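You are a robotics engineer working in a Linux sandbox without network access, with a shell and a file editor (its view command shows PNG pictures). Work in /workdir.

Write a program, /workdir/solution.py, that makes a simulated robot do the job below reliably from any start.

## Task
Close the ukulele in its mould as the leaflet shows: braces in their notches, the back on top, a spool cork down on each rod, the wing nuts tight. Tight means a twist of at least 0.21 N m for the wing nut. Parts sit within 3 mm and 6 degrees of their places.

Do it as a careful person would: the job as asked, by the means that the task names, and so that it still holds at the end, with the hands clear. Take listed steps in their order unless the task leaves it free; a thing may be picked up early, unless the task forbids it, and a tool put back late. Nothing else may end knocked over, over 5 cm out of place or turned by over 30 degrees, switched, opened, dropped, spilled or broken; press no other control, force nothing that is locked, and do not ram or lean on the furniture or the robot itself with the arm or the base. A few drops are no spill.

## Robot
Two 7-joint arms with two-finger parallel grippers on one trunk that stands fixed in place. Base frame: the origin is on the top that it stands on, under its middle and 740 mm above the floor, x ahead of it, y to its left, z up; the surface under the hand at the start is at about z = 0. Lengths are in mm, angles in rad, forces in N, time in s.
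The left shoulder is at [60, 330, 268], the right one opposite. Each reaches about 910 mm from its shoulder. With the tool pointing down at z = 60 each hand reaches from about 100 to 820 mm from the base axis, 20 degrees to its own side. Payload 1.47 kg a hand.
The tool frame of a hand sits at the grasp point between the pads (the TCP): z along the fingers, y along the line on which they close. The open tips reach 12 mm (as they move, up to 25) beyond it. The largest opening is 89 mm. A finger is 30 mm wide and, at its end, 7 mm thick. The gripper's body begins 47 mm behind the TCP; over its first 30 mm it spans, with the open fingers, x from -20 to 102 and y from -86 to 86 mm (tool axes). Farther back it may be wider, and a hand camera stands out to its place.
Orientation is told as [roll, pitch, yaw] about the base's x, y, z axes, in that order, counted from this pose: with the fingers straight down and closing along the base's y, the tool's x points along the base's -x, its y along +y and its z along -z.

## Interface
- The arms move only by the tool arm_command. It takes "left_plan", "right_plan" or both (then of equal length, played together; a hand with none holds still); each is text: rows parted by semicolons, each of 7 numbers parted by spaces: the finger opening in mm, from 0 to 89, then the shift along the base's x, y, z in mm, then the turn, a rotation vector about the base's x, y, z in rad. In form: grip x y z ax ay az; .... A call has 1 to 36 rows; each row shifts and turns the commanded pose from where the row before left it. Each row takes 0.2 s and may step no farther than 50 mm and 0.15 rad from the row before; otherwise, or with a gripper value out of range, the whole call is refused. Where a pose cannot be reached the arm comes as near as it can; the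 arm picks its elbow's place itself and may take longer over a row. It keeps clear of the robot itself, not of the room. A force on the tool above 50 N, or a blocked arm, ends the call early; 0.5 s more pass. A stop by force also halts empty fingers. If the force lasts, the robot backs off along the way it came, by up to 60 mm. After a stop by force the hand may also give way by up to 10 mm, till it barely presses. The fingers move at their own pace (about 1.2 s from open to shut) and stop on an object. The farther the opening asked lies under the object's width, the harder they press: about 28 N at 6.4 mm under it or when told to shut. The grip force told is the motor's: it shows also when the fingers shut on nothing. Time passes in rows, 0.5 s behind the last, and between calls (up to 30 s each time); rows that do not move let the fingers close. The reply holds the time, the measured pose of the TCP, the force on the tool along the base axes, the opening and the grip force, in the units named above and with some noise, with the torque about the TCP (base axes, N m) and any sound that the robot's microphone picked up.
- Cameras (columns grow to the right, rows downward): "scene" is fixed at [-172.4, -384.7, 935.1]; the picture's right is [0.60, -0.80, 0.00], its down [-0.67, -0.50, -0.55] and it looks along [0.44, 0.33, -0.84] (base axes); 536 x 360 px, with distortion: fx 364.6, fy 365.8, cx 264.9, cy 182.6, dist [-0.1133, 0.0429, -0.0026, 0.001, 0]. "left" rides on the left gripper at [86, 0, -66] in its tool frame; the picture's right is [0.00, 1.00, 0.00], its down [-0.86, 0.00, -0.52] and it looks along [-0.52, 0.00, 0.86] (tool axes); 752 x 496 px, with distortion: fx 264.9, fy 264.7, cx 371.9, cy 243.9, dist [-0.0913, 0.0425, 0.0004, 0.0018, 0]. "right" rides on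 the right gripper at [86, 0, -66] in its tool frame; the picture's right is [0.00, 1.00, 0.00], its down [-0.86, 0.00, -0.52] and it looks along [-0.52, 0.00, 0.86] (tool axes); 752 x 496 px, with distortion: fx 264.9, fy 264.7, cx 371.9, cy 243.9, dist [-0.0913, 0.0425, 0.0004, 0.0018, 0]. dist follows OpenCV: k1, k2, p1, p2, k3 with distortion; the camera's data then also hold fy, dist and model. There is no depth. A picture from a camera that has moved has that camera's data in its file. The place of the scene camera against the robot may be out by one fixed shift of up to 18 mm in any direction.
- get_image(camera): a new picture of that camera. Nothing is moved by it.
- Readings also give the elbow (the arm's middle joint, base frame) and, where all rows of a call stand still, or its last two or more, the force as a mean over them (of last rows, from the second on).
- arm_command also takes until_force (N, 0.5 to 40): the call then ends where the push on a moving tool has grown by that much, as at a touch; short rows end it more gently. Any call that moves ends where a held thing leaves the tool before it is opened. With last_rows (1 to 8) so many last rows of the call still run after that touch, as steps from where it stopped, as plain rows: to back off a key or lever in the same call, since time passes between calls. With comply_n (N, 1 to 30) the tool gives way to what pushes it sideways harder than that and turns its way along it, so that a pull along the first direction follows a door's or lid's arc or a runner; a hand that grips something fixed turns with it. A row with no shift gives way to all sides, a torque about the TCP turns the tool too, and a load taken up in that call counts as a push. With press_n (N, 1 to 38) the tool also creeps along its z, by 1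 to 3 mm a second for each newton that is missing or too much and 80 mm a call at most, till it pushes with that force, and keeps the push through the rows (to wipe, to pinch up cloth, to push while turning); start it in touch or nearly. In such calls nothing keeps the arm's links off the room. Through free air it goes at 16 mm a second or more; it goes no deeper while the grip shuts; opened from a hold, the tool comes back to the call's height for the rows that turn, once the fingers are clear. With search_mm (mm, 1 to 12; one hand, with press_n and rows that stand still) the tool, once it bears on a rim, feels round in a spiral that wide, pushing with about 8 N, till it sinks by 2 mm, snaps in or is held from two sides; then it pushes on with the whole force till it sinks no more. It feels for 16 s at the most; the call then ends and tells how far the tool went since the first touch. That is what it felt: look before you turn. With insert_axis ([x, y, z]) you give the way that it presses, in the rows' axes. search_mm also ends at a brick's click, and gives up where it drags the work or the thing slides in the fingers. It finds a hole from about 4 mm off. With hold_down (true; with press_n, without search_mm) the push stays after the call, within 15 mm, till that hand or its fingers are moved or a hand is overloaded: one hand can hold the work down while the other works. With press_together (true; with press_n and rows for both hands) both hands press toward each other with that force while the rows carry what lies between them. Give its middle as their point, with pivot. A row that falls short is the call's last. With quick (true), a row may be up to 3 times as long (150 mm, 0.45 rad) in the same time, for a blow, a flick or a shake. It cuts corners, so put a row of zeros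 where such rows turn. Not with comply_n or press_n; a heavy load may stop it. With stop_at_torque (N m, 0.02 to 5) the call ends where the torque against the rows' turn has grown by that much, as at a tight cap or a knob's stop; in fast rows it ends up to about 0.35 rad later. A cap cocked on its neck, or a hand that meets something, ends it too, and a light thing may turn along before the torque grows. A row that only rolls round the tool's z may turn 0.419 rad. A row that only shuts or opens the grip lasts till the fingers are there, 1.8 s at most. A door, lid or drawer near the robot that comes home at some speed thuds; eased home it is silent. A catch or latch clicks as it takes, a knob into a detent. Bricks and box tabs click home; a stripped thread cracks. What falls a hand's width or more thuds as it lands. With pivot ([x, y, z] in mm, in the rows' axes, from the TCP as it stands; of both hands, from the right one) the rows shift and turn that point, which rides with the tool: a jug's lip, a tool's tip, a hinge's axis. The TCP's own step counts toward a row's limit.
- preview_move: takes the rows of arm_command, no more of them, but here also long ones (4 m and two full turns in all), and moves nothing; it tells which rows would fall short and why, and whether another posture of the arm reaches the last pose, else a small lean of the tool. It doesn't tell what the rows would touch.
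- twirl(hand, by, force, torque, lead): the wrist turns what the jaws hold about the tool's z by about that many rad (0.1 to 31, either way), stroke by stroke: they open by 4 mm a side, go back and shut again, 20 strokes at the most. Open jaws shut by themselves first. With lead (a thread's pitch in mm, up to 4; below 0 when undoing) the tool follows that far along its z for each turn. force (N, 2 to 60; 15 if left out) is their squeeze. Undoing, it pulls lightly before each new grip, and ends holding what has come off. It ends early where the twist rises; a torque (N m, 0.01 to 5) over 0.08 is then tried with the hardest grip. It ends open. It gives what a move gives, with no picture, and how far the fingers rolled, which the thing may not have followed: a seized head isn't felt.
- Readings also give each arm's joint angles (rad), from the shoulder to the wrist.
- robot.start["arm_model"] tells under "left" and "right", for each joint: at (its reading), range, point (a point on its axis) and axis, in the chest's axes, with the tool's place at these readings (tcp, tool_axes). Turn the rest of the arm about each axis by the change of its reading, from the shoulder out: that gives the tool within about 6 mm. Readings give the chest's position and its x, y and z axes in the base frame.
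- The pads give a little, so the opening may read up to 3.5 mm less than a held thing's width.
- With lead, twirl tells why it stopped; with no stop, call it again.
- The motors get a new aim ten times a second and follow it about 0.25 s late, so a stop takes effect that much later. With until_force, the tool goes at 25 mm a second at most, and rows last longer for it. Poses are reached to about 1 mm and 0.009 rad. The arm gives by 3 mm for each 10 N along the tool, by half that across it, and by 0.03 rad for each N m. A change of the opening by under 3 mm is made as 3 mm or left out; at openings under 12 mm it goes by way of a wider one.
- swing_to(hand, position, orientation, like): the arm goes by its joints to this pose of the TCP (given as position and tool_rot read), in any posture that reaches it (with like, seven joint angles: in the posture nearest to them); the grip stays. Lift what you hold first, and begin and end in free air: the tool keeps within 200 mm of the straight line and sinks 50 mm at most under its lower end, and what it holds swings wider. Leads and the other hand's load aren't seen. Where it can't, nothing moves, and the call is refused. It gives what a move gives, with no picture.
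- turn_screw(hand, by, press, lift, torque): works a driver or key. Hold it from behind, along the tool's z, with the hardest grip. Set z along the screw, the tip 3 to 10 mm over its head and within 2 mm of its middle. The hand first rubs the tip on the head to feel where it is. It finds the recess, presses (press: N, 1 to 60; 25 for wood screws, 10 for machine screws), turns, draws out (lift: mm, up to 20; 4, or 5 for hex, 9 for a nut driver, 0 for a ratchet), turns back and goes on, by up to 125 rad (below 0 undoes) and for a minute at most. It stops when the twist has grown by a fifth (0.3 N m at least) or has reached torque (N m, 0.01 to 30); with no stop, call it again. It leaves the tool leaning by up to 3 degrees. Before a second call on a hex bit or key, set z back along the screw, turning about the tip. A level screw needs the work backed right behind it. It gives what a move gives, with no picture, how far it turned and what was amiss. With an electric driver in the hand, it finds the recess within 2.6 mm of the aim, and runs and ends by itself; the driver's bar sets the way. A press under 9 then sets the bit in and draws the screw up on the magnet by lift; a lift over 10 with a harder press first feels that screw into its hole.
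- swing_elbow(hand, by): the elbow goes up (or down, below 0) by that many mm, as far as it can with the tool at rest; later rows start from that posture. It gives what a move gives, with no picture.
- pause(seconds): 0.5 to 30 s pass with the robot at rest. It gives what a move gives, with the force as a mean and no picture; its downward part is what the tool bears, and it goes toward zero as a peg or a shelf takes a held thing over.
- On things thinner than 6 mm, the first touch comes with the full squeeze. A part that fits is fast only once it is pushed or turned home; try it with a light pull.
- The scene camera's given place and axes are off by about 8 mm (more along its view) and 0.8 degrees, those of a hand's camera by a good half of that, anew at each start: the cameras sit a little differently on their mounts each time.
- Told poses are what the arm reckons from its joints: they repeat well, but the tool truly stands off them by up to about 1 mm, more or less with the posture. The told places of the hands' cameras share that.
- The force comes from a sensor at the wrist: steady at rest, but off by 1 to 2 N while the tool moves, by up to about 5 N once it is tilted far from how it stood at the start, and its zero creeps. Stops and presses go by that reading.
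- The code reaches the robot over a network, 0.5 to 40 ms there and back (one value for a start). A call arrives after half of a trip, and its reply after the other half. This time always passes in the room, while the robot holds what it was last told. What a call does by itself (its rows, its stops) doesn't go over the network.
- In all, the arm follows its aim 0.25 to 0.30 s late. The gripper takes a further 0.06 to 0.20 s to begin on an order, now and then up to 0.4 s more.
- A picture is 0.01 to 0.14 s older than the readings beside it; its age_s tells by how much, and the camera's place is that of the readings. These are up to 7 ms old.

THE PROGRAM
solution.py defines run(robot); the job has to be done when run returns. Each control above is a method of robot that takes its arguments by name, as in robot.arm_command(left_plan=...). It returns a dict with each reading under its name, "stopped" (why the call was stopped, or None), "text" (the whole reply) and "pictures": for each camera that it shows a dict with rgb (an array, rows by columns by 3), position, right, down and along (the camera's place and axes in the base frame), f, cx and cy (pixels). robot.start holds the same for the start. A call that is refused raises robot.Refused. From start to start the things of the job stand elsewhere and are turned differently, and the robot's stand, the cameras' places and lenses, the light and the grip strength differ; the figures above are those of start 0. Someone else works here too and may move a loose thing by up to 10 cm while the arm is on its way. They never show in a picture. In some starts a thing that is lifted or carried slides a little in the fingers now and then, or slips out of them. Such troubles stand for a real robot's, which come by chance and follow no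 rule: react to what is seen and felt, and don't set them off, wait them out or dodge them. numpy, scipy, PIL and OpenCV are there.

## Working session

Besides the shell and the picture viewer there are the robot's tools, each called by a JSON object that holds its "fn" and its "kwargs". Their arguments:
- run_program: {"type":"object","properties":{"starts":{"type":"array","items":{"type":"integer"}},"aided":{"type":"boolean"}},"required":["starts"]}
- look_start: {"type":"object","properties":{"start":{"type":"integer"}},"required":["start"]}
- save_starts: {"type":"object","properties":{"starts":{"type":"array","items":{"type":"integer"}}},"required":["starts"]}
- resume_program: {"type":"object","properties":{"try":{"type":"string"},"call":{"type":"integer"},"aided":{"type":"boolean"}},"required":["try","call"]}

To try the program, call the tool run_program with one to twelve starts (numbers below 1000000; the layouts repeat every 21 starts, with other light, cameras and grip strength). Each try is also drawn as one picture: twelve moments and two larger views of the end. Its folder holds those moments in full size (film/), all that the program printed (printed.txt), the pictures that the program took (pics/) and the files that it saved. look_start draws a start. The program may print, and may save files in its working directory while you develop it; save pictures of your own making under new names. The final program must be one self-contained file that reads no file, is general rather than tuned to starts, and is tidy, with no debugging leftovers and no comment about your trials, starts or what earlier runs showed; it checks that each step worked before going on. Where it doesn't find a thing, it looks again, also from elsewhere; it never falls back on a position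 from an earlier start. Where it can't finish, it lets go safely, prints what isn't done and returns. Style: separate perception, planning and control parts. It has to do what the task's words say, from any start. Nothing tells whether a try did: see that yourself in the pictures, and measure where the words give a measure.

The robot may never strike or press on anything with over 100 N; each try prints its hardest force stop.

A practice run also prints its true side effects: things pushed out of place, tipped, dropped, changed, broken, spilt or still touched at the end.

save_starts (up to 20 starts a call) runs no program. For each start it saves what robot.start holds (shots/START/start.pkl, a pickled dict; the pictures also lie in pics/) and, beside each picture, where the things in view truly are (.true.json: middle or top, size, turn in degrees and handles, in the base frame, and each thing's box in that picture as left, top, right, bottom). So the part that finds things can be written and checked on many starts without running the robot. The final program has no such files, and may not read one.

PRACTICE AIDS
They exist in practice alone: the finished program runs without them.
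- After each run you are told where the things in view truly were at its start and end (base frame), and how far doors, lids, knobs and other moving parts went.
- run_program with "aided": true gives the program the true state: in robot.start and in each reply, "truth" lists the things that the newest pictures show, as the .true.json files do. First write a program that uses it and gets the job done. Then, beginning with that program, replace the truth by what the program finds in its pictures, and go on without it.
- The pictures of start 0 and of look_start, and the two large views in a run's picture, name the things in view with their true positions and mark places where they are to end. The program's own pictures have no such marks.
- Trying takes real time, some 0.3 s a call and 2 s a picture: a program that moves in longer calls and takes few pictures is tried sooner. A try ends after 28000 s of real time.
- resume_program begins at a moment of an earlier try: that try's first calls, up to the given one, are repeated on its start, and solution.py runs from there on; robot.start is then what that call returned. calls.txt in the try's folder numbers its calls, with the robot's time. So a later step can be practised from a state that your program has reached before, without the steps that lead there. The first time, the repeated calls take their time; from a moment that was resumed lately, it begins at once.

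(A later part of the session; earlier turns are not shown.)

```bash
cd /workdir; cat src/30_things.py src/64_grasps.py
```

```text
# ======================================================================================
# Models: the mould and the parts
# ======================================================================================

# Weights on the logarithms of red, green and blue.
WARM = np.array([1.0, 0.0, -1.0])
YELLOW = np.array([-0.7, 2.8, -2.1])
OLIVE = np.array([-1.6, 4.0, -2.4])
RED = np.array([2.0, -2.0, 0.0])
BRIGHT = np.array([0.0, 1.0, 0.0])


@dataclass
class Shape:
    """What a thing shows: convex solids, and closed flat lines (clockwise from above), each with
    the tint in which its inside stands out. Covers are solids that only hide the others."""
    solids: list
    tint: np.ndarray
    lines: list = field(default_factory=list)
    covers: list = field(default_factory=list)


def fingers(opening):
    """The ends of the fingers in the tool frame, with the rest of them as covers."""
    end = np.vstack([corners((-15.7, 15.7), (0.7, 6.9), (-1.9, -18)), corners((-13.8, 13.8), (0.15,), (-1, -22))])
    rest = corners((-20, 20), (-4, 14), (-19, -40))
    end, rest = ([(solid + (0, opening / 2, finger_reach(opening))) * (1, side, 1) for side in (1, -1)]
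                 for solid in (end, rest))
    return Shape(end, -BRIGHT, covers=rest)


def body_line(outward, z):
    """The ukulele's outline, so far outside its lining; y points to the neck."""
    degrees = [0, 12, 22, 30, 38, 46, 54, 62, 70, 78, 88, 100, 112, 122, 132, 142, 154, 166, 180]
    radii = [116.8, 117.1, 115.6, 109.3, 95.7, 75.6, 59.7, 52.4, 49.2, 48.4, 50.1, 56.7, 72.0, 88.7, 102.7,
             112.7, 117.1, 117.1, 116.8]
    a = np.arange(-180, 180, 3.0)
    radius = CubicSpline(degrees, radii, bc_type='clamped')(abs(a))
    line = np.stack([radius * np.sin(np.radians(a)), radius * np.cos(np.radians(a)), np.full(len(a), z)], -1)
    return line + outward * np.cross(Z, unit(np.roll(line, -1, 0) - np.roll(line, 1, 0)))


def cylinder(radius, low, high):
    return np.vstack([circle(radius, low), circle(radius, high)])


def wing(side):
    profile = [(6.5, 1.8), (10.7, 3.3), (16.3, 10), (16.3, 15), (12.8, 16.8), (8.8, 15), (5.5, 8.5)]
    return np.array([(side * x, y, z) for x, z in profile for y in (-1.3, 1.3)])


BOARD_TOP, BODY_FLOOR, RIM, ROD_TIP = 14.0, 16.0, 69.5, 97.0
BOARD = corners((-112, 112), (-155, 155), (0, BOARD_TOP))
RODS = np.array([(72.3, 78.3), (-72.3, 78.3), (90.7, -55.3), (-90.7, -55.3), (0, -131.2)])
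MOULD_FITTINGS = ([(circle(8) + (*rod, 0), RIM) for rod in RODS] + [(circle(4) + (*rod, 0), ROD_TIP) for rod in RODS]
                  + [(np.array([(-18, a, 0), (-18, b, 0), (18, b, 0), (18, a, 0)]), RIM) for a, b in ((100, 116), (-116, -106))])
MOULD = Shape([BOARD], WARM,
              [(body_line(0, RIM), BRIGHT), (circle(22, 16)[::-1] + (0, 41, 0), -BRIGHT)],
              [np.vstack([body_line(3, BOARD_TOP), body_line(3, RIM)])])
LEAFLET_GROUND, LEAFLET_SLOPE = corners((112, 300), (-265, 265), (0,)), 1.9


@dataclass(eq=False)
class Kind:
    """A kind of part. Its colour is given against the mat's, as ranges of warmth, green and light.
    Its rests are the poses in which it can lie on a flat top, the upright one first, each with
    how much better it has to fit a picture than the others to be believed."""
    name: str
    shape: Shape
    colour: tuple
    rests: list
    doubts: tuple = (0,)
    count: int = 1

    @property
    def points(self):
        return np.vstack(self.shape.solids + self.shape.covers + [line for line, _ in self.shape.lines])

    @property
    def length(self):
        return np.ptp(self.points[:, 0])


def brace(name, length):
    face = np.array([(-1, -1), (-1, 1), (1, 1), (1, -1)]) * (length / 2, 1)
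    faces = [carry(turn(X, k * math.pi / 2), np.c_[face * (1, wide), np.full(4, high)])
             for k, (wide, high) in enumerate([(3.5, 6.5), (6.5, 3.5)] * 2)]
    shape = Shape([corners((-length / 2, length / 2), (-3.5, 3.5), (-6.5, 6.5))], OLIVE, [(f, BRIGHT) for f in faces])
    return Kind(name, shape, ((0.4, 0.9), (0.0, 0.13), (0.36, 2)),
                [shift(z=6.5), shift(z=3.5) @ turn(X, math.pi / 2)], (0, 0.03))


def nut_on_its_side(tilt, roll=0.0):
    T = turn(X, math.radians(tilt)) @ turn(Z, math.radians(roll)) @ shift(z=-8.5)
    return shift(z=-carry(T, cylinder(6.5, 0, 8.3))[:, 2].min()) @ T


HANDLE = corners((-11, 11), (-33.5, 16.5), (2.5, 27))
BRACES = [brace('long brace', 149), brace('middle brace', 113), brace('short brace', 87)]
BACK = Kind('back', Shape([], WARM, [(body_line(4, 2.5), RED)], [HANDLE]),
            ((0.6, 1.5), (-0.3, -0.06), (-1, 0.5)), [shift()])
SPOOL = Kind('spool', Shape([cylinder(19, -9, 9)], WARM, [(circle(3.6, 9)[::-1], -BRIGHT), (circle(3.6, -9), -BRIGHT)]),
             ((0.78, 1.4), (-0.05, 0.11), (-0.7, 0.7)),
             [shift(z=9), shift(z=18.5) @ turn(X, math.pi / 2)], (0, 0.1), 5)
NUT = Kind('wing nut', Shape([cylinder(6.5, 0, 8.3), wing(1), wing(-1)], (WARM + YELLOW) / 2),
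           ((0.55, 2), (0.11, 0.6), (-1, 2)),
           [shift()] + [nut_on_its_side(*angles) for angles in ((90, 0), (121, 0), (90, 19), (90, -19))],
           (0.03, 0, 0.02, 0.02, 0.02), 5)
UPRIGHT, LYING, TIPPED = range(3)  # a tipped nut rests on both wing tips; in its last two rests it has rolled onto one
BRACE_REST = Kind('brace rest', Shape([corners((-207.5, 207.5), (-13, 13), (0, 4))], WARM, [],
                                      [corners((-190, 190), (-10.5, 10.5), (4, 8))]),
                  ((0.7, 1.4), (-0.06, 0.1), (-0.3, 0.7)), [shift()])


@dataclass(eq=False)
class Part:
    """A part that was seen: where, in which of its rests, how surely (0 to 1), and how a look from close by went."""
    kind: Kind
    pose: np.ndarray
    rest: int = 0
    belief: float = 0.0
    examined: bool = False
    hard_to_see: bool = False

    @property
    def points(self):
        return carry(self.pose, self.kind.points)

    @property
    def spot(self):
        """The frame on the top under it, with x along the part's own x."""
        return self.pose @ inverse(self.kind.rests[self.rest])


@dataclass(eq=False)
class Seat:
    """Where a part belongs, in the mould's frame; the turns that it may have there; and how far
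    above that place it begins to enter."""
    kind: Kind
    pose: np.ndarray
    yaws: np.ndarray
    entry: float
    part: Part = None
    done: bool = False


def seats_by_step():
    any_yaw = np.radians(range(0, 360, 30))
    return [[Seat(kind, shift(0, y, 63.5), np.radians((0, 180)), 13) for kind, y in zip(BRACES, (-59.7, 74.6, 21.6))],
            [Seat(BACK, shift(z=70.3), np.zeros(1), 27)],
            [Seat(SPOOL, shift(*rod, 82), any_yaw, 24) for rod in RODS],
            [Seat(NUT, shift(*rod, ROD_TIP), any_yaw, 0) for rod in RODS]]


# ======================================================================================
# Planning: grasps
# ======================================================================================

FALLS_UPRIGHT, FALLS_TIPPED = 28, 108  # tilts at which a nut is let go; laid level, it would roll about
NUT_ROLL = 4.4  # how far the wrist has to be able to turn over a nut


@dataclass(eq=False)
class Grasp:
    """The tool's pose in a part's frame, the part's width there, and the opening to come with.

    Its use tells what it is good for besides carrying: to 'seat' the part, to 'stand' it up, or to 'pass' it
    to the other hand; one that is to 'slide' the part only touches it. The tool sinks so much farther, till it touches."""
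    tool: np.ndarray
    width: float
    opening: float
    cost: float
    use: str = 'carry'
    sink: float = 0.0


def pinch(x, y, low, yaw, pitch, width):
    """The tool pose whose finger tips, shut on that width, meet over (x, y) and end at the height low."""
    lean, toward_corner = tool_pose((0, 0, 0), yaw, pitch), np.clip(pitch * 30, -11, 11)
    tip = carry(lean, (-toward_corner, 0, finger_reach(width)))
    return shift(*((x, y, low + (15 - abs(toward_corner)) * abs(math.sin(pitch))) - tip)) @ lean


BY_THE_HUB = Grasp(pinch(0, 0, 2.5, 0, 0, 13), 13, 42, 0)  # opened so far, the fingers pass round a nut's wings


def standing_grasps(rest):
    """The ways to take a nut by its wing tips so that the tool can tip it upright.

    The tool leans toward the wings, whose edges then lie in the low corners of the pads; the camera may be
    on either side. At a rolled nut the tool rolls half as far. Fingers that have to get very low feel for the mat."""
    lying, quarter = NUT.rests[rest], math.pi / 2
    if rest > TIPPED:
        tool = shift(0, -12, 5.4) @ turn(Y, -math.asin(lying[2, 0]) / 2) @ pinch(0, 0, 0, quarter, 0, 32.6)
        return [Grasp(inverse(lying) @ tool, 32.6, 47, 0, 'stand', sink=3.5)]
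    edges, found = carry(lying, 12.3 * Z)[1], []
    pitches = (0, -0.25, -0.5, 0.45, 0.7, 0.95) if rest == LYING else (1.08, 0.95, -0.66)
    for pitch, (rank, opening) in itertools.product(pitches, enumerate((47, 42))):
        y = edges + (3.6 * abs(pitch) if pitch else -8)
        tool = pinch(0, y, 1.3 * (rest == LYING), -quarter if pitch > 0 else quarter, pitch, 32.6)
        found.append(Grasp(inverse(lying) @ tool, 32.6, opening, abs(pitch) + 0.3 * rank, 'stand', 3.5 * (rest == TIPPED)))
    return found


@functools.cache
def grasps_of(kind, rest):
    """The ways to take a part that lies in one of its rests."""
    found, quarter = [], math.pi / 2
    upright, leaning, steep = (0,), (0.15, 0.3, -0.15, -0.3), (0.55, -0.5, 0.8)
    any_pitch = upright + leaning + steep

    def add(use, x, y, low, yaws, pitches, width, rooms, cost=0.0):
        for yaw, pitch, (rank, room) in itertools.product(yaws, pitches, enumerate(rooms)):
            tool = inverse(kind.rests[rest]) @ pinch(x, y, low, yaw, pitch, width)
            found.append(Grasp(tool, width, round(width + room), cost + 2.5 * abs(pitch) + 0.3 * rank, use))

    if kind in BRACES:
        end = kind.length / 2
        for x, (low, cost) in itertools.product((0, 12, -12, end - 30, 30 - end, end - 12, 12 - end),
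                                                ((1.5, 0), (4, 1)) if rest else ((3, 0), (6.5, 0.6))):
            if rest:
                add('pass' if abs(x) > 14 else 'carry', x, 0, low, (0, math.pi), any_pitch, 13, (17, 9), cost + 0.5)
            else:
                add('seat' if abs(x) < 15 else 'carry', x, 0, low, (0, math.pi), upright + leaning, 7, (17, 9), cost + abs(x) / 30)
                add('carry', x, 0, low, (0, math.pi), steep, 7, (17, 9), cost + abs(x) / 30)
    elif kind is BACK:
        add('seat', 0, -8.5, 8, (quarter, -quarter), any_pitch, 22, (22,))
    elif kind is SPOOL:
        add('seat', 0, 0, 4, (0,), upright + leaning + steep[:2], 37, (18, 10))
        add('carry', 0, 0, 4, (0,), steep[2:], 37, (18, 10))
    elif rest == UPRIGHT:
        add('seat', 0, 0, 10.3, (0, math.pi), upright, 2.6, (19,))
        add('carry', 0, 0, 10, (0, math.pi), leaning + steep, 2.6, (19,))
        add('carry', 0, 0, 7, (quarter, -quarter), any_pitch, 32.6, (14,), 0.5)
    else:
        found += standing_grasps(rest)
        add('carry', 0, 0, 1.3, (0, math.pi), any_pitch, 16.8, (14, 9), 0.3)
        for yaw in np.radians(range(0, 360, 10)):
            points = carry(turn(Z, -yaw) @ kind.rests[rest], kind.points)
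            a, b = points[points[:, 1].argmin()], points[points[:, 1].argmax()]
            width, skew = b[1] - a[1], abs(b[0] - a[0])
            for slack in (0, 1, -1) if skew < 0.65 * width else ():
                x, y, _ = carry(turn(Z, yaw), (a + b) / 2 + slack * (12.5 - skew / 2) * X)
                add('carry', x, y, 1.3, (yaw,), upright + leaning if slack else any_pitch + (-0.7, 1.05), width, (14, 9),
                    0.2 + 2 * skew / width + 0.3 * abs(slack))
    return found


@functools.cache
def slides_of(kind, rest, ahead):
    """The ways in which the shut fingers can slide a brace: they push it ahead (1 or -1) by its end, or lie on it."""
    top, quarter, found = carry(kind.rests[rest], kind.points)[:, 2].max(), math.pi / 2, []

    def add(tool, cost, sink):
        found.append(Grasp(inverse(kind.rests[rest]) @ tool, 0, 0, cost, 'slide', sink))

    for y, low, yaw in itertools.product((0, 7, -7, 10, -10, 13, -13), (2, 5.5, 9.6), (quarter, -quarter)):
        if ahead and low < top - 3:
            add(pinch(-ahead * (kind.length / 2 + 12), y, low, yaw, 0, 0), 2 + abs(y) / 15 + low / 10, 0)
    for x, y, yaw, roll in itertools.product((0, 1, -1), {0, 5 * rest, -5 * rest}, (0, math.pi), np.arange(-3, 4) * 0.23):
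        edge = shift(0, math.copysign(6.5, roll) if roll else 3.5) @ pinch(0, 0, 0, 0, 0, 0)
        add(shift(x * (kind.length / 2 - 20), y, top) @ turn(Z, yaw) @ turn(X, roll) @ edge, 8 + abs(roll) + abs(y) / 5, 4)
    return found


@functools.cache
def receiving_grasps(kind, given):
    """The ways in which the other hand can take a brace by its sides, that is held by its edges."""
    given_x = place(given.tool)[0]
    x = given_x - math.copysign(46, given_x) if abs(given_x) < 46 else 0
    return [Grasp(turn(X, flip) @ shift(z=-6.5) @ pinch(x, 0, 3, yaw, 0, 7), 7, 30, 0)
            for flip in (0, math.pi) for yaw in (0, math.pi)]


def landing(kind, rest, grasp):
    """The pose over a spot in which a held part is let go, and the rest into which it falls from there."""
    if kind is not NUT or rest == UPRIGHT:
        return kind.rests[rest], rest
    if grasp.use == 'stand':
        return shift(0, -6.5) @ turn(X, math.radians(FALLS_UPRIGHT)) @ shift(0, 6.5), UPRIGHT
    return nut_on_its_side(FALLS_TIPPED), TIPPED


def part_balls(part):
    """Balls that cover a part."""
    points = part.kind.points
    if part.kind in BRACES:
        points = np.linspace(-X, X, 15) * part.kind.length / 2
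    elif len(points) > 30:
        points = points[::len(points) // 24]
    return np.c_[carry(part.pose, points), np.full(len(points), BLADE if part.kind in BRACES else 2)]


def laden_balls(kind, grasp, opening):
    return np.vstack([tool_balls(opening), part_balls(Part(kind, inverse(grasp.tool)))])
```

```bash
cd /workdir; cat src/40_picture.py src/55_bench.py
```

```text
# ======================================================================================
# Perception: pictures, and fitting shapes to them
# ======================================================================================

MAT = ((-0.14, 0.11), (-0.05, 0.05), (-0.9, 0.7))


@dataclass
class Camera:
    """What has been learnt about one hand's camera: how it sits on the tool and how the mat looks to it.

    The frame turns what its arm reckons into poses that hold for both arms."""
    mount: np.ndarray = field(default_factory=CAMERA_IN_TOOL.copy)
    mat_colour: np.ndarray = field(default_factory=lambda: np.zeros(3))
    frame: np.ndarray = field(default_factory=lambda: np.eye(4))


class Picture:
    """One picture of a hand's camera, with the tool's told pose and what the robot itself hides."""

    def __init__(self, data, camera, tool, opening, robot_balls):
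        self.camera, self.tool = camera, tool
        self.focus = np.array([data['f'], data.get('fy', data['f'])])
        self.middle = np.array([data['cx'], data['cy']])
        self.distortion = data.get('dist', np.zeros(5))
        self.rgb, self.opening, self.robot_balls = data['rgb'], opening, robot_balls
        self.develop()

    def develop(self):
        """Works out what shows, where the mat is, and the colours against the mat's near them."""
        self.clear = self.not_hidden()
        log = np.log(cv2.GaussianBlur(self.rgb.astype(np.float32), (0, 0), 0.6) + 12)
        log -= self.camera.mat_colour.astype(np.float32)
        mat = (likeness_to(MAT, cv2.GaussianBlur(log, (0, 0), 0.7)) > 0.5) & (self.clear > 0)
        _, labels, stats, _ = cv2.connectedComponentsWithStats(
            cv2.morphologyEx(mat.astype(np.uint8), cv2.MORPH_OPEN, np.ones((2, 2), np.uint8)), connectivity=4)
        self.mat = (mat & (labels > 0) & (stats[:, cv2.CC_STAT_AREA] > 250)[labels]).astype(np.uint8)
        light, share = (cv2.resize(cv2.GaussianBlur(a[::4, ::4].astype(np.float32), (0, 0), 7), log.shape[1::-1])
                        for a in (log[..., 1] * self.mat, self.mat))
        self.log = ((log - (light / (share + 0.02))[..., None]) * 4096).astype(np.int16)

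    @property
    def pose(self):
        return self.camera.frame @ self.tool @ self.camera.mount

    def pixels(self, points):
        """Where points of the camera's frame show; far outside the picture if they can't."""
        k1, k2, p1, p2, k3 = self.distortion
        n = points[..., :2] / np.maximum(points[..., 2:], 1.0)
        r2 = dot(n, n)[..., None]
        n, r2 = n * np.sqrt(np.minimum(1, 4 / (r2 + 1e-9))), np.minimum(r2, 4)
        skew = np.array([p2, p1])
        n = n * (1 + r2 * (k1 + r2 * (k2 + r2 * k3)) + 2 * dot(n, skew)[..., None]) + r2 * skew
        return self.middle + self.focus * n

    def project(self, points):
        return self.pixels(carry(inverse(self.pose), points))

    def not_hidden(self):
        clear, opening = np.ones(self.rgb.shape[:2], np.uint8), self.opening
        clear[int(self.middle[1] + 0.76 * self.focus[1]):] = 0
        tip, from_tool = finger_reach(opening), inverse(self.camera.mount)
        for side in (1, -1):
            link = np.vstack([corners((-17, 17), (opening / 2 - 2, opening / 2 + 16), (tip - 36,)),
                              corners((-17, 17), (10, opening / 2 + 50), (tip - 72,))]) * (1, side, 1)
            for solid in (finger_box(opening, side), link):
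                paint(clear, self.pixels(carry(from_tool, solid)), 0)
        for ball in self.robot_balls:
            middle = carry(inverse(self.pose), ball[:3])
            if middle[2] > ball[3]:
                paint(clear, self.pixels(middle + circle(ball[3] + 4) @ triad(middle, X)[:, ::-1].T), 0)
        return cv2.erode(clear, np.ones((5, 5), np.uint8), borderValue=0)

    def with_fingers(self):
        """The same picture with nothing counted as hidden."""
        bare = copy.copy(self)
        bare.clear = np.ones_like(self.clear)
        return bare

    def sample(self, image, pixels, outside=cv2.BORDER_REPLICATE):
        pixels = np.asarray(pixels, np.float32)
        values = cv2.remap(image, pixels if pixels.ndim == 3 else pixels[None], None, cv2.INTER_LINEAR,
                           borderMode=outside)
        return values if pixels.ndim == 3 else values[0]

    def colours(self, pixels):
        return self.sample(self.log, pixels) / np.float32(4096)

    def shows(self, pixels):
        return self.sample(self.clear, pixels, cv2.BORDER_CONSTANT) > 0

    def likeness(self, colour, points):
        """How well the picture fits a colour at some points, and whether it shows them."""
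        pixels = self.project(points)
        seen = self.shows(pixels)
        return (likeness_to(colour, self.colours(pixels)) * seen).astype(np.float32), seen


def likeness_to(colour, log, softness=(0.16, 0.04, 0.16)):
    red, green, blue = np.moveaxis(log, -1, 0)
    likeness = 1.0
    for value, (low, high), soft in zip((red - blue, green - (red + blue) / 2, green), colour, softness):
        likeness = likeness * np.clip(0.5 + np.minimum(value - low, high - value) / soft, 0, 1)
    return likeness


def paint(image, pixels, value):
    """Fills the convex hull of some pixels."""
    cv2.fillConvexPoly(image, cv2.convexHull(np.rint(pixels * 16).astype(np.int32)), value, shift=4)


def within(hull, pixels):
    """Whether pixels lie in a convex polygon."""
    sides, offsets = np.roll(hull, -1, 0) - hull, pixels[:, None] - hull
    return (sides[:, 0] * offsets[..., 1] - sides[:, 1] * offsets[..., 0] >= 0).all(1)


def edge_points(shape, picture, T, spacing=2.5):
    """Points on the edges that a shape shows, at pose T in the camera's frame.

    Gives their places on the shape, their pixels, the outward directions there, and their tints."""
    def pixels_of(points):
        return picture.pixels(carry(T, points))

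    rings = []
    for solid in shape.solids + shape.covers:
        points = carry(T, solid)
        flat = 100 * points[:, :2] / np.maximum(points[:, 2:], 1.0)
        rings.append(solid[cv2.convexHull(flat.astype(np.float32), returnPoints=False)[:, 0]])
    up = (picture.pose @ T)[2, :3]
    lines = [(line, tint) for line, tint in shape.lines if unit(np.cross(np.roll(line, -1, 0), line).sum(0)) @ up > 0.7]
    found = []
    for i, (ring, tint) in enumerate([(ring, shape.tint) for ring in rings[:len(shape.solids)]] + lines):
        ring = np.vstack([ring, ring[:1]])
        run = np.r_[0, np.cumsum(norm(np.diff(pixels_of(ring), axis=0)) + 1e-6)]
        at = np.linspace(0, run[-1], int(np.clip(run[-1] / spacing, 8, 200)), endpoint=False) + 0.5
        points, before, after = (np.stack([np.interp(at + d, run, ring[:, k], period=run[-1]) for k in range(3)], -1)
                                 for d in (0, -1, 1))
        pixels, along = pixels_of(points), unit(pixels_of(after) - pixels_of(before))
        outward = along[:, ::-1] * (1, -1)
        keep = picture.shows(pixels)
        for j, other in enumerate(rings):
            if i < len(shape.solids) and j != i:
                keep &= ~within(pixels_of(other), pixels + outward)
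        found.append((points[keep], pixels[keep], outward[keep], np.tile(tint, (keep.sum(), 1))))
    return [np.concatenate(column) for column in zip(*found)]


def edge_offsets(picture, pixels, outward, tints, reach):
    """How far outward of each pixel the tint falls off, and how steeply."""
    steps = np.arange(-reach - 2, reach + 2.1, 0.5)
    line = pixels[:, None] + outward[:, None] * steps[:, None]
    along = (outward[:, ::-1] * (1, -1))[:, None]
    profile = sum(dot(picture.colours(line + k * along), tints[:, None]) for k in (-1, 0, 1)) / 3
    fall = -2 * gaussian_filter1d(profile, 1.2, order=1, mode='nearest')
    inner = fall[:, 1:-1]
    peaks = (inner >= fall[:, :-2]) & (inner > fall[:, 2:]) & picture.shows(line)[:, 1:-1] & (abs(steps[1:-1]) <= reach)
    merit = peaks * np.sqrt(inner.clip(0)) / (1 + (steps[1:-1] / reach) ** 2)
    rows, best = np.arange(len(pixels)), merit.argmax(1) + 1
    a, b, c = fall[rows, best - 1], fall[rows, best], fall[rows, best + 1]
    return steps[best] + 0.25 * (c - a) / np.maximum(2 * b - a - c, 1e-6), b * (merit.max(1) > 0)


def agreement(shape, picture, T):
    """The share of a shape's edges, at pose T, that the picture bears out; 0 if it shows too few."""
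    _, pixels, outward, tints = edge_points(shape, picture, inverse(picture.pose) @ T)
    if len(pixels) < 12:
        return 0.0
    offset, steepness = edge_offsets(picture, pixels, outward, tints, 2)
    return float(np.mean(np.clip(steepness / 0.08, 0, 1) * np.clip(1.75 - abs(offset), 0, 1)))


def fit(shape, pictures, locate, spread, reaches, start=None):
    """Finds the values for which the shape's edges lie on those in the pictures.

    locate(values, picture) is the shape's pose in that camera's frame; the values are expected
    around zero with the given spread. Blur may move all edges a little outward or inward."""
    spread = np.array(spread, float)
    values = np.zeros(len(spread)) if start is None else start
    for reach in reaches:
        slopes, misses, weights = [], [], []
        for picture in pictures:
            points, pixels, outward, tints = edge_points(shape, picture, locate(values, picture))
            if len(points) < 4:
                continue
            offset, steepness = edge_offsets(picture, pixels, outward, tints, reach)
            moved = [picture.pixels(carry(locate(values + step, picture), points)) for step in np.diag(spread) / 100]
            slopes.append(np.c_[100 * dot(np.array(moved) - pixels, outward).T, np.full(len(points), 0.3)])
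            misses.append(offset)
            weights.append(np.clip((steepness - 0.02) / 0.08, 0, 1))
        if not slopes:
            break
        J, miss, weight = np.vstack(slopes), np.concatenate(misses), np.concatenate(weights)
        step = np.zeros(len(spread) + 1)
        for _ in range(5):
            w = 2 * weight / (1 + ((miss - J @ step) / (0.4 * reach)) ** 2) ** 2
            step = np.linalg.solve(J.T @ (J * w[:, None]) + np.eye(len(step)),
                                   J.T @ (w * miss) - np.r_[values / spread, 0])
        values = values + step[:-1] * spread
    return values


# ======================================================================================
# Perception: the bench
# ======================================================================================

LEVELS = np.array([5, 9, 15, 20, 28, 38, 50, 62, 73, 84, 92, 98, 106, 114, 123, 132, 143, 155, 167, 180, 205, 235, 275,
                   2000], np.float32)
TALLEST, WALL = LEVELS[-2:]


class Bench:
    """A map of how high things may stand. Each line of sight that ends on the mat proves its way free."""

    def __init__(self, shoulders, robot_balls):
        self.grid = Grid((-250, -900), (900, 1100), 2.5)
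        self.carved = np.full(self.grid.shape, TALLEST)
        self.mat_views = np.zeros(self.grid.shape, np.uint8)
        self.robot_room = np.concatenate([circle(ball[3] + 30, count=8) + ball[:3] for ball in robot_balls]
                                         + [corners((0, 520), (-450, 450), (0,))])
        for middle, radius, height in ([(s, 230, 155) for s in shoulders] + [(s, 85, 0) for s in shoulders]
                                       + [(CAMERA_POST[0], 65, 0)]):
            self.lower(circle(radius) + middle[:3], height)

    def cells(self, points):
        return (np.asarray(points)[:, 1::-1] - self.grid.low[::-1]) / self.grid.step

    def mask(self, polygon, margin=0.0):
        mask = np.zeros(self.grid.shape, np.uint8)
        cv2.fillPoly(mask, [np.rint(self.cells(polygon) * 16).astype(np.int32)], 1, shift=4)
        size = 2 * round(margin / self.grid.step) + 1
        return cv2.dilate(mask, cv2.getStructuringElement(cv2.MORPH_ELLIPSE, (size, size))) > 0

    def lower(self, polygon, height):
        mask = self.mask(polygon)
        self.carved[mask] = np.minimum(self.carved[mask], height)

    def carve(self, picture):
        ground = picture.sample(picture.mat, picture.project(self.grid.at(0)), cv2.BORDER_CONSTANT)
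        self.mat_views = cv2.add(self.mat_views, self.clear_sight(place(picture.pose), ground))

    def clear_sight(self, eye, ground):
        """Lowers the map to the lines of sight from an eye to the cells where it sees the ground."""
        ground = cv2.erode(ground * (norm(self.grid.xy - eye[:2]) < 1.8 * eye[2]), np.ones((2, 2), np.uint8))
        foot = self.cells(eye[None])[0]
        for z in np.r_[0, LEVELS[LEVELS < min(eye[2] - 40, TALLEST)]]:
            scale = 1 - z / eye[2]
            free = cv2.warpAffine(ground * 255, np.c_[scale * np.eye(2), (1 - scale) * foot], ground.shape[::-1])
            self.carved[(free > 200) & (self.carved > z)] = z
        return ground

    def mat_outline(self):
        seen = cv2.morphologyEx((self.mat_views > 0).astype(np.uint8), cv2.MORPH_OPEN, np.ones((3, 3), np.uint8))
        _, labels, stats, _ = cv2.connectedComponentsWithStats(seen)
        areas = stats[1:, cv2.CC_STAT_AREA]
        large = np.r_[False, areas > 0.1 * areas.max(initial=0)][labels]
        return convex_outline(np.vstack([self.grid.at(0)[large], circle(10)]))

    def take_out(self, part, pictures):
        """Clears a part's own lump from the map; from now on its model stands for it."""
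        for polygon, _ in footprints(part):
            mask = self.mask(polygon, 5)
            self.carved[mask] = 0
            for picture in pictures if part.kind is BACK else ():
                flat = mask & (picture.likeness(BACK.colour, self.grid.at(0))[0] > 0.5)
                self.clear_sight(place(picture.pose), flat.astype(np.uint8))

    def lean_leaflet_back(self, heights, mould):
        """The leaflet behind the mould leans away from its foot, farther than sight lines to the mat can prove."""
        behind = self.mask(convex_outline(carry(mould, LEAFLET_GROUND)))
        rise = LEAFLET_SLOPE * self.grid.xy[..., 0]
        foot = np.where(behind, cv2.dilate(heights, np.ones((1, 7), np.uint8)) - rise, np.inf)
        heights[behind] = np.minimum(heights, np.minimum.accumulate(foot, 0) + rise)[behind]

    def heights(self, mould, parts):
        """The map with the walls, the mould and the given parts in it.

        The bench stands against walls ahead and on the right; it is open behind and adjoins another on the left."""
        mat = self.mat_outline()
        heights = self.carved.copy()
        if mould is not None:
            heights[self.mask(convex_outline(carry(mould, BOARD)), 5)] = 0
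        heights = cv2.morphologyEx(heights, cv2.MORPH_OPEN, np.ones((3, 3), np.uint8))
        if mould is not None:
            self.lean_leaflet_back(heights, mould)
        heights[self.grid.xy[..., 0] < mat[:, 0].min() + 10] = 0
        room = convex_outline(np.vstack([mat, mat - 500 * X, mat + 420 * Y, self.robot_room]))
        heights[~self.mask(room)] = WALL
        stamps = [stamp for part in parts for stamp in footprints(part)]
        if mould is not None:
            heights[self.mask(convex_outline(carry(mould, BOARD * (0.99, 0.993, 1))))] = BOARD_TOP
            heights[self.mask(carry(mould, body_line(3, 0)))] = RIM
            heights[self.mask(carry(mould, body_line(-11, 0)))] = BODY_FLOOR
            stamps += [(carry(mould, solid), top) for solid, top in MOULD_FITTINGS]
        for polygon, top in stamps:
            mask = self.mask(polygon)
            heights[mask] = np.maximum(heights[mask], top)
        return heights


def convex_outline(points):
    return points[cv2.convexHull(points[:, :2].astype(np.float32), returnPoints=False)[:, 0]]


def footprints(part):
    """Outlines from above, each with its height, that cover a part."""
    shape = part.kind.shape
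    outlines = [convex_outline(carry(part.pose, solid)) for solid in shape.solids + shape.covers]
    outlines += [carry(part.pose, line) for line, _ in shape.lines if not shape.solids]
    tops = [carry(part.pose, points)[:, 2].max() for points in shape.solids + shape.covers + [l for l, _ in shape.lines]]
    return list(zip(outlines, tops))
```

```bash
cd /workdir; cat src/60_space.py src/62_views.py src/70_hand.py; cat dev/z2.py dev/p5.py
```

```text
# ======================================================================================
# Planning: free space and arm motions
# ======================================================================================

class Space:
    """Distances to the things on the bench, from a map of their heights."""

    def __init__(self, grid, heights):
        self.grid = grid
        self.sideways = np.stack([
            np.maximum(cv2.distanceTransform((heights <= below).astype(np.uint8), cv2.DIST_L2, 5).clip(0, 500) - 0.5, 0)
            for below in np.r_[0, LEVELS[:-1]]], -1) * grid.step

    def clearance(self, points):
        above = np.maximum(points[..., 2:] - LEVELS, 0)
        return np.sqrt((self.sideways[self.grid.cell(points)] ** 2 + above ** 2).min(-1))


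def ball_gaps(a, a_radii, b, b_radii):
    """The narrowest gap between two sets of balls."""
    squares = dot(a, a)[..., :, None] + dot(b, b)[..., None, :] - 2 * a @ transposed(b)
    return (np.sqrt(np.maximum(squares, 0)) - a_radii[:, None] - b_radii).min((-1, -2))


class Mover:
    """Plans collision-free motions for one arm while the other one stands still."""

    SWING_MARGIN = 22.0
    JOINT_WEIGHTS = np.array([1.0, 1.0, 1.0, 0.8, 0.6, 0.6, 0.3])

    def __init__(self, arm, joints, space, other_balls):
        self.arm, self.joints, self.space = arm, joints, space
        self.others = np.vstack([CAMERA_POST, CAMERA_BOOM, other_balls + (0, 0, 0, 8)])

    def tool_gap(self, T, balls):
        """The gap between balls that ride on the tool and the things on the bench."""
        points = carry_each(T, balls[:, :3])
        above_bench = np.where(balls[:, 3] > BLADE, points[..., 2], np.inf)
        return (np.minimum(self.space.clearance(points), above_bench) - balls[:, 3]).min(-1)

    def arm_gap(self, q, balls):
        """The gap between the arm's links and the bench, and between the robot's parts."""
        middles, T = self.arm.balls(q)
        radii, link = ARM_BALLS[:, 4], self.arm.ball_links
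        tool = carry_each(T, balls[:, :3])
        moving, low, high = link > 1, link <= 2, link >= 5
        everything = np.concatenate([middles[..., moving, :], tool], -2)
        front = np.concatenate([middles[..., high, :], tool], -2)
        return np.min([
            (np.minimum(self.space.clearance(middles[..., moving, :]), middles[..., moving, 2]) - radii[moving]).min(-1),
            ball_gaps(everything, np.r_[radii[moving], balls[:, 3]], self.others[:, :3], self.others[:, 3]),
            ball_gaps(front, np.r_[radii[high], balls[:, 3]], middles[..., low, :], radii[low]),
            ball_gaps(tool, balls[:, 3], middles[..., link == 3, :], radii[link == 3]),
            ball_gaps(tool, balls[:, 3], middles[..., link == 5, :], radii[link == 5]) + 15], 0)

    def gap(self, q, balls):
        return np.minimum(self.arm_gap(q, balls), self.tool_gap(self.arm.forward(q), balls))

    def travel(self, q0, q1):
        return norm((q1 - q0) * self.JOINT_WEIGHTS)

    def awkwardness(self, q):
        """Low for postures with the elbow up, the wrist untwisted and the joints off their limits."""
        elbow = self.arm.balls(q)[0][..., 13, 2]
        room = np.minimum(q - self.arm.limits[:, 0], self.arm.limits[:, 1] - q)
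        return (0.6 * abs(q[..., 2]) + 0.5 * abs(q[..., 4]) + (565 - elbow) / 250
                + 3 * np.maximum(0.4 - room, 0).sum(-1))

    def postures(self, poses, balls, roll=0.0, margin=10.0):
        """The postures at the first pose from which the arm can follow all poses, best first.

        At the last pose the wrist must also be free to roll on by the given angle."""
        q = cost = None
        for T in reversed(poses):
            options = self.arm.postures(T)
            if q is None and roll:
                options = options[abs(options[:, 6] + self.arm.roll_sign * roll) < self.arm.limits[6, 1] - 0.25]
            own = self.awkwardness(options) / len(poses)
            if q is not None and len(options):
                jumps = abs(options[:, None] - q).max(-1)
                own = own + np.where(jumps < 0.6, cost + 0.5 * jumps, np.inf).min(1)
            best = np.argsort(own)[:60]
            best = best[np.isfinite(own[best])]
            if not len(best):
                return np.zeros((0, 7)), np.zeros(0)
            gap = self.arm_gap(options[best], balls)
            keep = gap > margin
            q, cost = options[best][keep], (own[best] + np.interp(gap, (10, 18, 32), (1, 0.4, 0)))[keep]
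            if not len(q):
                break
        order = np.argsort(cost)
        return q[order], cost[order]

    def swing_is_free(self, q0, q1, balls, margin):
        share = np.linspace(0, 1, 3 + int(self.travel(q0, q1) / 0.04))[:, None]
        q = q0 + share * (q1 - q0)
        path = self.arm.forward(q)[:, :3, 3]
        off_line = norm(path - path[0] - share * (path[-1] - path[0])).max()
        sink = min(path[0, 2], path[-1, 2]) - path[:, 2].min()
        if off_line > 170 or sink > 35:
            return False
        return bool((self.gap(q[1:-1:4], balls) > margin).all() and (self.gap(q[1:-1], balls) > margin).all())

    def route(self, q0, q1, balls, rng, caution=0):
        """Postures that lead from q0 to q1 by swings of the joints, or None (a lazy road map).

        With caution (1, 2, ...) it does not go the direct way, and passes higher."""
        margin = min(self.SWING_MARGIN, self.gap(np.array([q0, q1]), balls).min() - 2)
        if not caution and self.swing_is_free(q0, q1, balls, margin):
            return [q1]
        for spread in (0.15, 0.35, 0.7, 1.0):
            share = np.clip(rng.random((250, 1)) + spread * rng.normal(size=(250, 7)) / 2, 0, 1)
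            q = q0 + share * (q1 - q0) + spread * rng.normal(size=(250, 7)) * (0.7, 1, 0.7, 1, 0.7, 1, 0.3)
            q = np.clip(q, self.arm.limits[:, 0] + 0.2, self.arm.limits[:, 1] - 0.2)
            x, _, z = self.arm.forward(q)[:, :3, 3].T
            q = np.vstack([q0, q1, q[(self.gap(q, balls) > self.SWING_MARGIN + 10) & (x > -150) & (z > 130 + 40 * caution)
                                     & (z < 650)]])
            lengths = self.travel(q, q[:, None]) ** 1.5 + 1.0
            lengths[0, 1] = lengths[1, 0] = np.inf
            proven = set()
            for _ in range(250):
                before = dijkstra(lengths, indices=1, return_predecessors=True)[1]
                if before[0] < 0:
                    break
                path = [0]
                while path[-1] != 1:
                    path.append(before[path[-1]])
                for a, b in zip(path, path[1:]):
                    if (a, b) not in proven and not self.swing_is_free(q[a], q[b], balls, margin):
                        lengths[a, b] = lengths[b, a] = np.inf
                        break
                    proven.add((a, b))
                else:
                    return list(q[path[1:]])
        return None


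# ======================================================================================
# Planning: where to look from, and where to wait
# ======================================================================================

def viewing(eye, target, yaw):
    """The tool pose that has the camera at the eye, with the clear part of its picture on the target."""
    sight = unit(np.asarray(target, float) - eye)
    T = pose(R=spin(unit(np.cross(sight, Z)), math.acos(-sight[2]))) @ tool_pose((0, 0, 0), yaw, 0.26)
    return shift(*(eye - carry(T, place(CAMERA_IN_TOOL)))) @ T


def views_of(target, eye, yaw):
    """Tool poses that show a target, each with a cost for how far it strays from the wanted eye and yaw."""
    steps = [(0, 0, 0), (0, 0, 90)] + [step for radius in (70, 150, 260) for step in circle(radius, count=6)]
    return [(norm(np.array(step)) / 120 + abs(turned) / 1.5, viewing(np.add(eye, step), target, yaw + turned))
            for step in steps for turned in np.radians((0, 40, -40, 90, -90, 180))]


def survey_plan(mould, again):
    """Targets, eyes and yaws that cover the bench around the mould; they differ each time.

    The first time some views look in from outside, over the things that stand around; later at the mould's sides."""
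    height, aside, yaw = (430, 0, 0.0) if not again else (350, 100 * (again % 2), 0.9 * again)
    views = []
    for row, y in enumerate(range(aside - 420, aside + 421, 210)):
        columns = [(-220, yaw + math.pi / 2 * (-1) ** row), (60, yaw)] + [(230, yaw)] * (y < -100)
        views += [((x, y, 0), (x - 40 * (x > 100), y, height), turned) for x, turned in columns[::(-1) ** row]]
    if again:
        views += [((x / 2, y / 2, 0), (x, y, 300), yaw) for x, y in ((130, 150), (-160, 150), (-160, -170), (130, -170))]
    else:
        views.insert(0, ((0, -600, 0), (0, -660, 400), 0))
        views.insert(7, ((290, -130, 0), (330, -130, 410), math.pi))
        views += [((40, 560, 0), (40, 620, 400), 0), ((290, 170, 0), (330, 170, 410), math.pi)]
    return [(place(mould) + target, place(mould) + eye, turned) for target, eye, turned in views]


def waiting_postures(mover):
    """Postures with the hand drawn in, all round the arm's foot."""
    found = []
    for radius, azimuth in itertools.product((260, 380), np.radians(range(-150, 180, 30))):
        where = shift(*mover.arm.points[0]) @ turn(Z, azimuth) @ shift(radius, 0, 130)
        found += list(mover.postures([tool_pose(place(where), azimuth + math.pi)], OPEN_TOOL)[0][:1])
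    return np.array(found).reshape(-1, 7)


# ======================================================================================
# Control: one hand
# ======================================================================================

class Trouble(Exception):
    """A step went otherwise than planned."""


class Refusal(Trouble):
    """The robot would not do what it was told, and nothing moved."""


class Hand:
    """One arm with its gripper and its camera.

    A held part has its pose in the tool frame. Up is the way out of the place where the tool is at work."""

    def __init__(self, robot, name, readings):
        self.robot, self.name, self.readings = robot, name, readings
        chest = pose(readings['chest position'], np.array(readings['chest axes']).T)
        self.arm = Arm(readings['arm_model'][name], chest, mirrored=name == 'left')
        self.camera = Camera()
        self.told_aim = self.told_pose
        self.grip = FULLY_OPEN
        self.held = self.grasp = None
        self.up = Z

    def reading(self, name):
        return np.array(self.readings[f'{self.name}_{name}'])

    @property
    def told_pose(self):
        roll, pitch, yaw = self.reading('tool_rot')
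        return tool_pose(self.reading('position'), yaw, pitch, roll)

    @property
    def pose(self):
        return self.camera.frame @ self.told_pose

    @property
    def aim(self):
        """The pose that the arm was last told to take; the next rows count from there."""
        return self.camera.frame @ self.told_aim

    @property
    def joints(self):
        return self.reading('joint angles')

    @property
    def opening(self):
        return float(self.reading('opening'))

    @property
    def touched(self):
        return bool(self.readings['stopped'])

    @property
    def tool_balls(self):
        return np.vstack([tool_balls(self.opening)] + ([part_balls(self.held)] if self.held else []))

    @property
    def balls(self):
        return self.arm.all_balls(self.joints, self.tool_balls)

    def call(self, control, **arguments):
        """Runs one of the robot's controls; gives why it was stopped, or None."""
        try:
            self.readings.update(getattr(self.robot, control)(**arguments))
        except self.robot.Refused as refusal:
            raise Refusal(f'{control} was refused: {refusal}') from refusal
        return self.readings['stopped']

    def check_hold(self):
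        if self.held and self.opening < 1.5:
            raise Trouble(f'the {self.held.kind.name} has slipped out')

    def plan_of(self, rows):
        return {self.name + '_plan': '; '.join(' '.join(f'{value:.5f}' for value in (self.grip, *row)) for row in rows)}

    def is_kept_from(self, target):
        """Whether the robot would stop a glide to this pose, to keep the arm off its own body."""
        return "robot's body" in self.robot.preview_move(**self.plan_of([np.r_[difference(self.aim, target)]]))['text']

    def play(self, rows, **options):
        """Plays rows, each a shift and a rotation vector; gives why that was stopped, or None."""
        stopped = self.call('arm_command', **self.plan_of(rows), **options)
        path, reached = [self.told_aim], self.told_pose
        for step in map(twist, np.repeat(rows, 20, 0) / 20):
            path.append(pose(place(path[-1]) + place(step), step[:3, :3] @ path[-1][:3, :3]))
        if stopped and 'until_force' in options:
            self.told_aim = min(path, key=lambda T: norm(place(T) - place(reached)))
        else:
            self.told_aim = reached if stopped or 'press_n' in options else path[-1]
        if not is_like(self.told_aim, reached, 8, 0.1):
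            self.told_aim = reached
        self.check_hold()
        return stopped

        if opening != self.grip:
            self.grip = opening
            self.play(np.zeros((1, 6)))

    def glide(self, *targets, step=30.0, turn_step=0.12, **options):
        """Moves along straight lines, so many mm and rad a row; gives why it was stopped, or None."""
        rows = []
        for start, target in zip((self.aim,) + targets, targets):
            offset, rotation = difference(start, target)
            count = min(36 // len(targets), 1 + int(max(norm(offset) / step, norm(rotation) / turn_step)))
            rows += [np.r_[offset, rotation] / count] * count
        return self.play(rows, **options)

    def move_to(self, target, step=30.0):
        """Glides to a pose that has to be reached."""
        stopped = self.glide(target, step=step)
        if stopped or not is_like(self.pose, target, 4, 0.05):
            raise Trouble(f'the {self.name} hand fell short: {stopped}')

    def withdraw(self, offset):
        """Shifts the tool into freer air, as far as the arm can."""
        if self.glide(shift(*offset) @ self.aim):
            raise Trouble(f'the {self.name} hand was stopped: {self.readings["stopped"]}')

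    def over(self, target, height):
        return shift(*height * self.up) @ target

    def feel_down(self, target, above, below, step, force):
        """Lowers the tool from above a pose to below it, until it touches; gives how far above it came to rest."""
        self.glide(self.over(target, above), self.over(target, -below), step=step, until_force=force)
        return (place(self.pose) - place(target)) @ self.up

    def mean(self, name, count=1):
        """A reading at rest, as the mean of several."""
        values = []
        for _ in range(count):
            self.play(np.zeros((1, 6)))
            values.append(self.reading(name))
        return np.mean(values, 0)

    def swing(self, joints):
        T = self.arm.forward(joints)
        angles = Rotation.from_matrix((T @ POINTING_DOWN)[:3, :3]).as_euler('xyz')
        stopped = self.call('swing_to', hand=self.name, position=place(T).tolist(), orientation=angles.tolist(),
                            like=joints.tolist())
        self.told_aim = T if is_like(T, self.told_pose, 3, 0.03) and not stopped else self.told_pose
        self.up = Z
        self.check_hold()
        if stopped:
            raise Trouble(f'the {self.name} arm was stopped: {stopped}')

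    def picture(self, other_balls):
        data = self.robot.get_image(camera=self.name)['pictures'][self.name]
        own_balls = self.balls[:len(ARM_BALLS)][self.arm.ball_links < 5]
        return Picture(data, self.camera, self.told_pose, self.opening, np.vstack([CAMERA_POST, own_balls, other_balls]))


import sys; sys.path.insert(0,'dev')
from cl import *
R=[r for r in recs('029_start114',['view']) if 1266<r.t<1340]; print([round(r.t) for r in R]); P=[r.pic() for r in R]
for name,pics,grid in (('near',P[:2],S.around((426,259),280,2)),('survey',P[2:],S.Grid((-60,-480),(760,520),2))):
    print(name,[(round(s,2),S.place(g[0].spot)[:2].round()) for s,g in S.guesses_in(pics,S.NUT,grid,0,lambda p:not(246<p[0]<470 and -115<p[1]<195))])
    for p in S.find_parts(S.NUT,pics,grid,S.Floor(),0):
        v=S.best_views(pics,p.points,4)
        print('  ',S.place(p.pose).round(),p.rest,round(p.belief,2),[round(S.agreement(S.NUT.shape,q,p.pose),2) for q in v],[round(float(q.sample(q.mat,q.project(S.circle(26)+S.place(p.spot)),cv2.BORDER_CONSTANT).mean()),2) for q in v])
"""plan from a snapshot: p5.py RUN K"""
import sys; sys.path.insert(0,'dev')
from p1 import *
import zlib
L=pickle.load(open(f'runs/{sys.argv[1]}/log.pkl','rb')); s=[l[1]['snap'] for l in L if l[0]=='note' and l[1].get('tag')=='snap'][int(sys.argv[2])]
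rob=F(0); rob.start=s['start']; job=S.Job(rob); rig=job.rig; rig.hands[0].readings.update(s['readings']); rig.mould=s['mould']
c,m=pickle.loads(zlib.decompress(s['maps'])); rig.bench.carved,rig.bench.mat_views=c,m.astype(np.uint8)
rig.parts=[S.Part(KINDS[k],T,r,b) for k,T,r,b in s['parts']]
for p in rig.parts:
    if p.kind is S.BRACE_REST: p.pose=S.Floor().level_spot(p.pose)
    if p.kind in S.BRACES: p.pose=p.pose@S.turn(S.X,-np.arcsin(p.spot[2,1]))
for step,ii in zip(job.steps,s['seats']):
    for seat,(i,seat.done) in zip(step,ii): seat.part=None if i is None else rig.parts[i]
rig.update_space(); seats=[[x for x in st if not x.done] for st in job.steps if not all(x.done for x in st)][0]
parts=job.loose_parts(seats); print([(p.kind.name,S.place(p.pose).round(1),p.rest,round(np.degrees(S.heading(p.spot)),1)) for p in parts+[p for p in rig.parts if p.kind is S.BRACE_REST]])
t=time.time(); PL=job.planner(seats); m=PL.best_move(parts); print(m and describe(m),round(time.time()-t))
```

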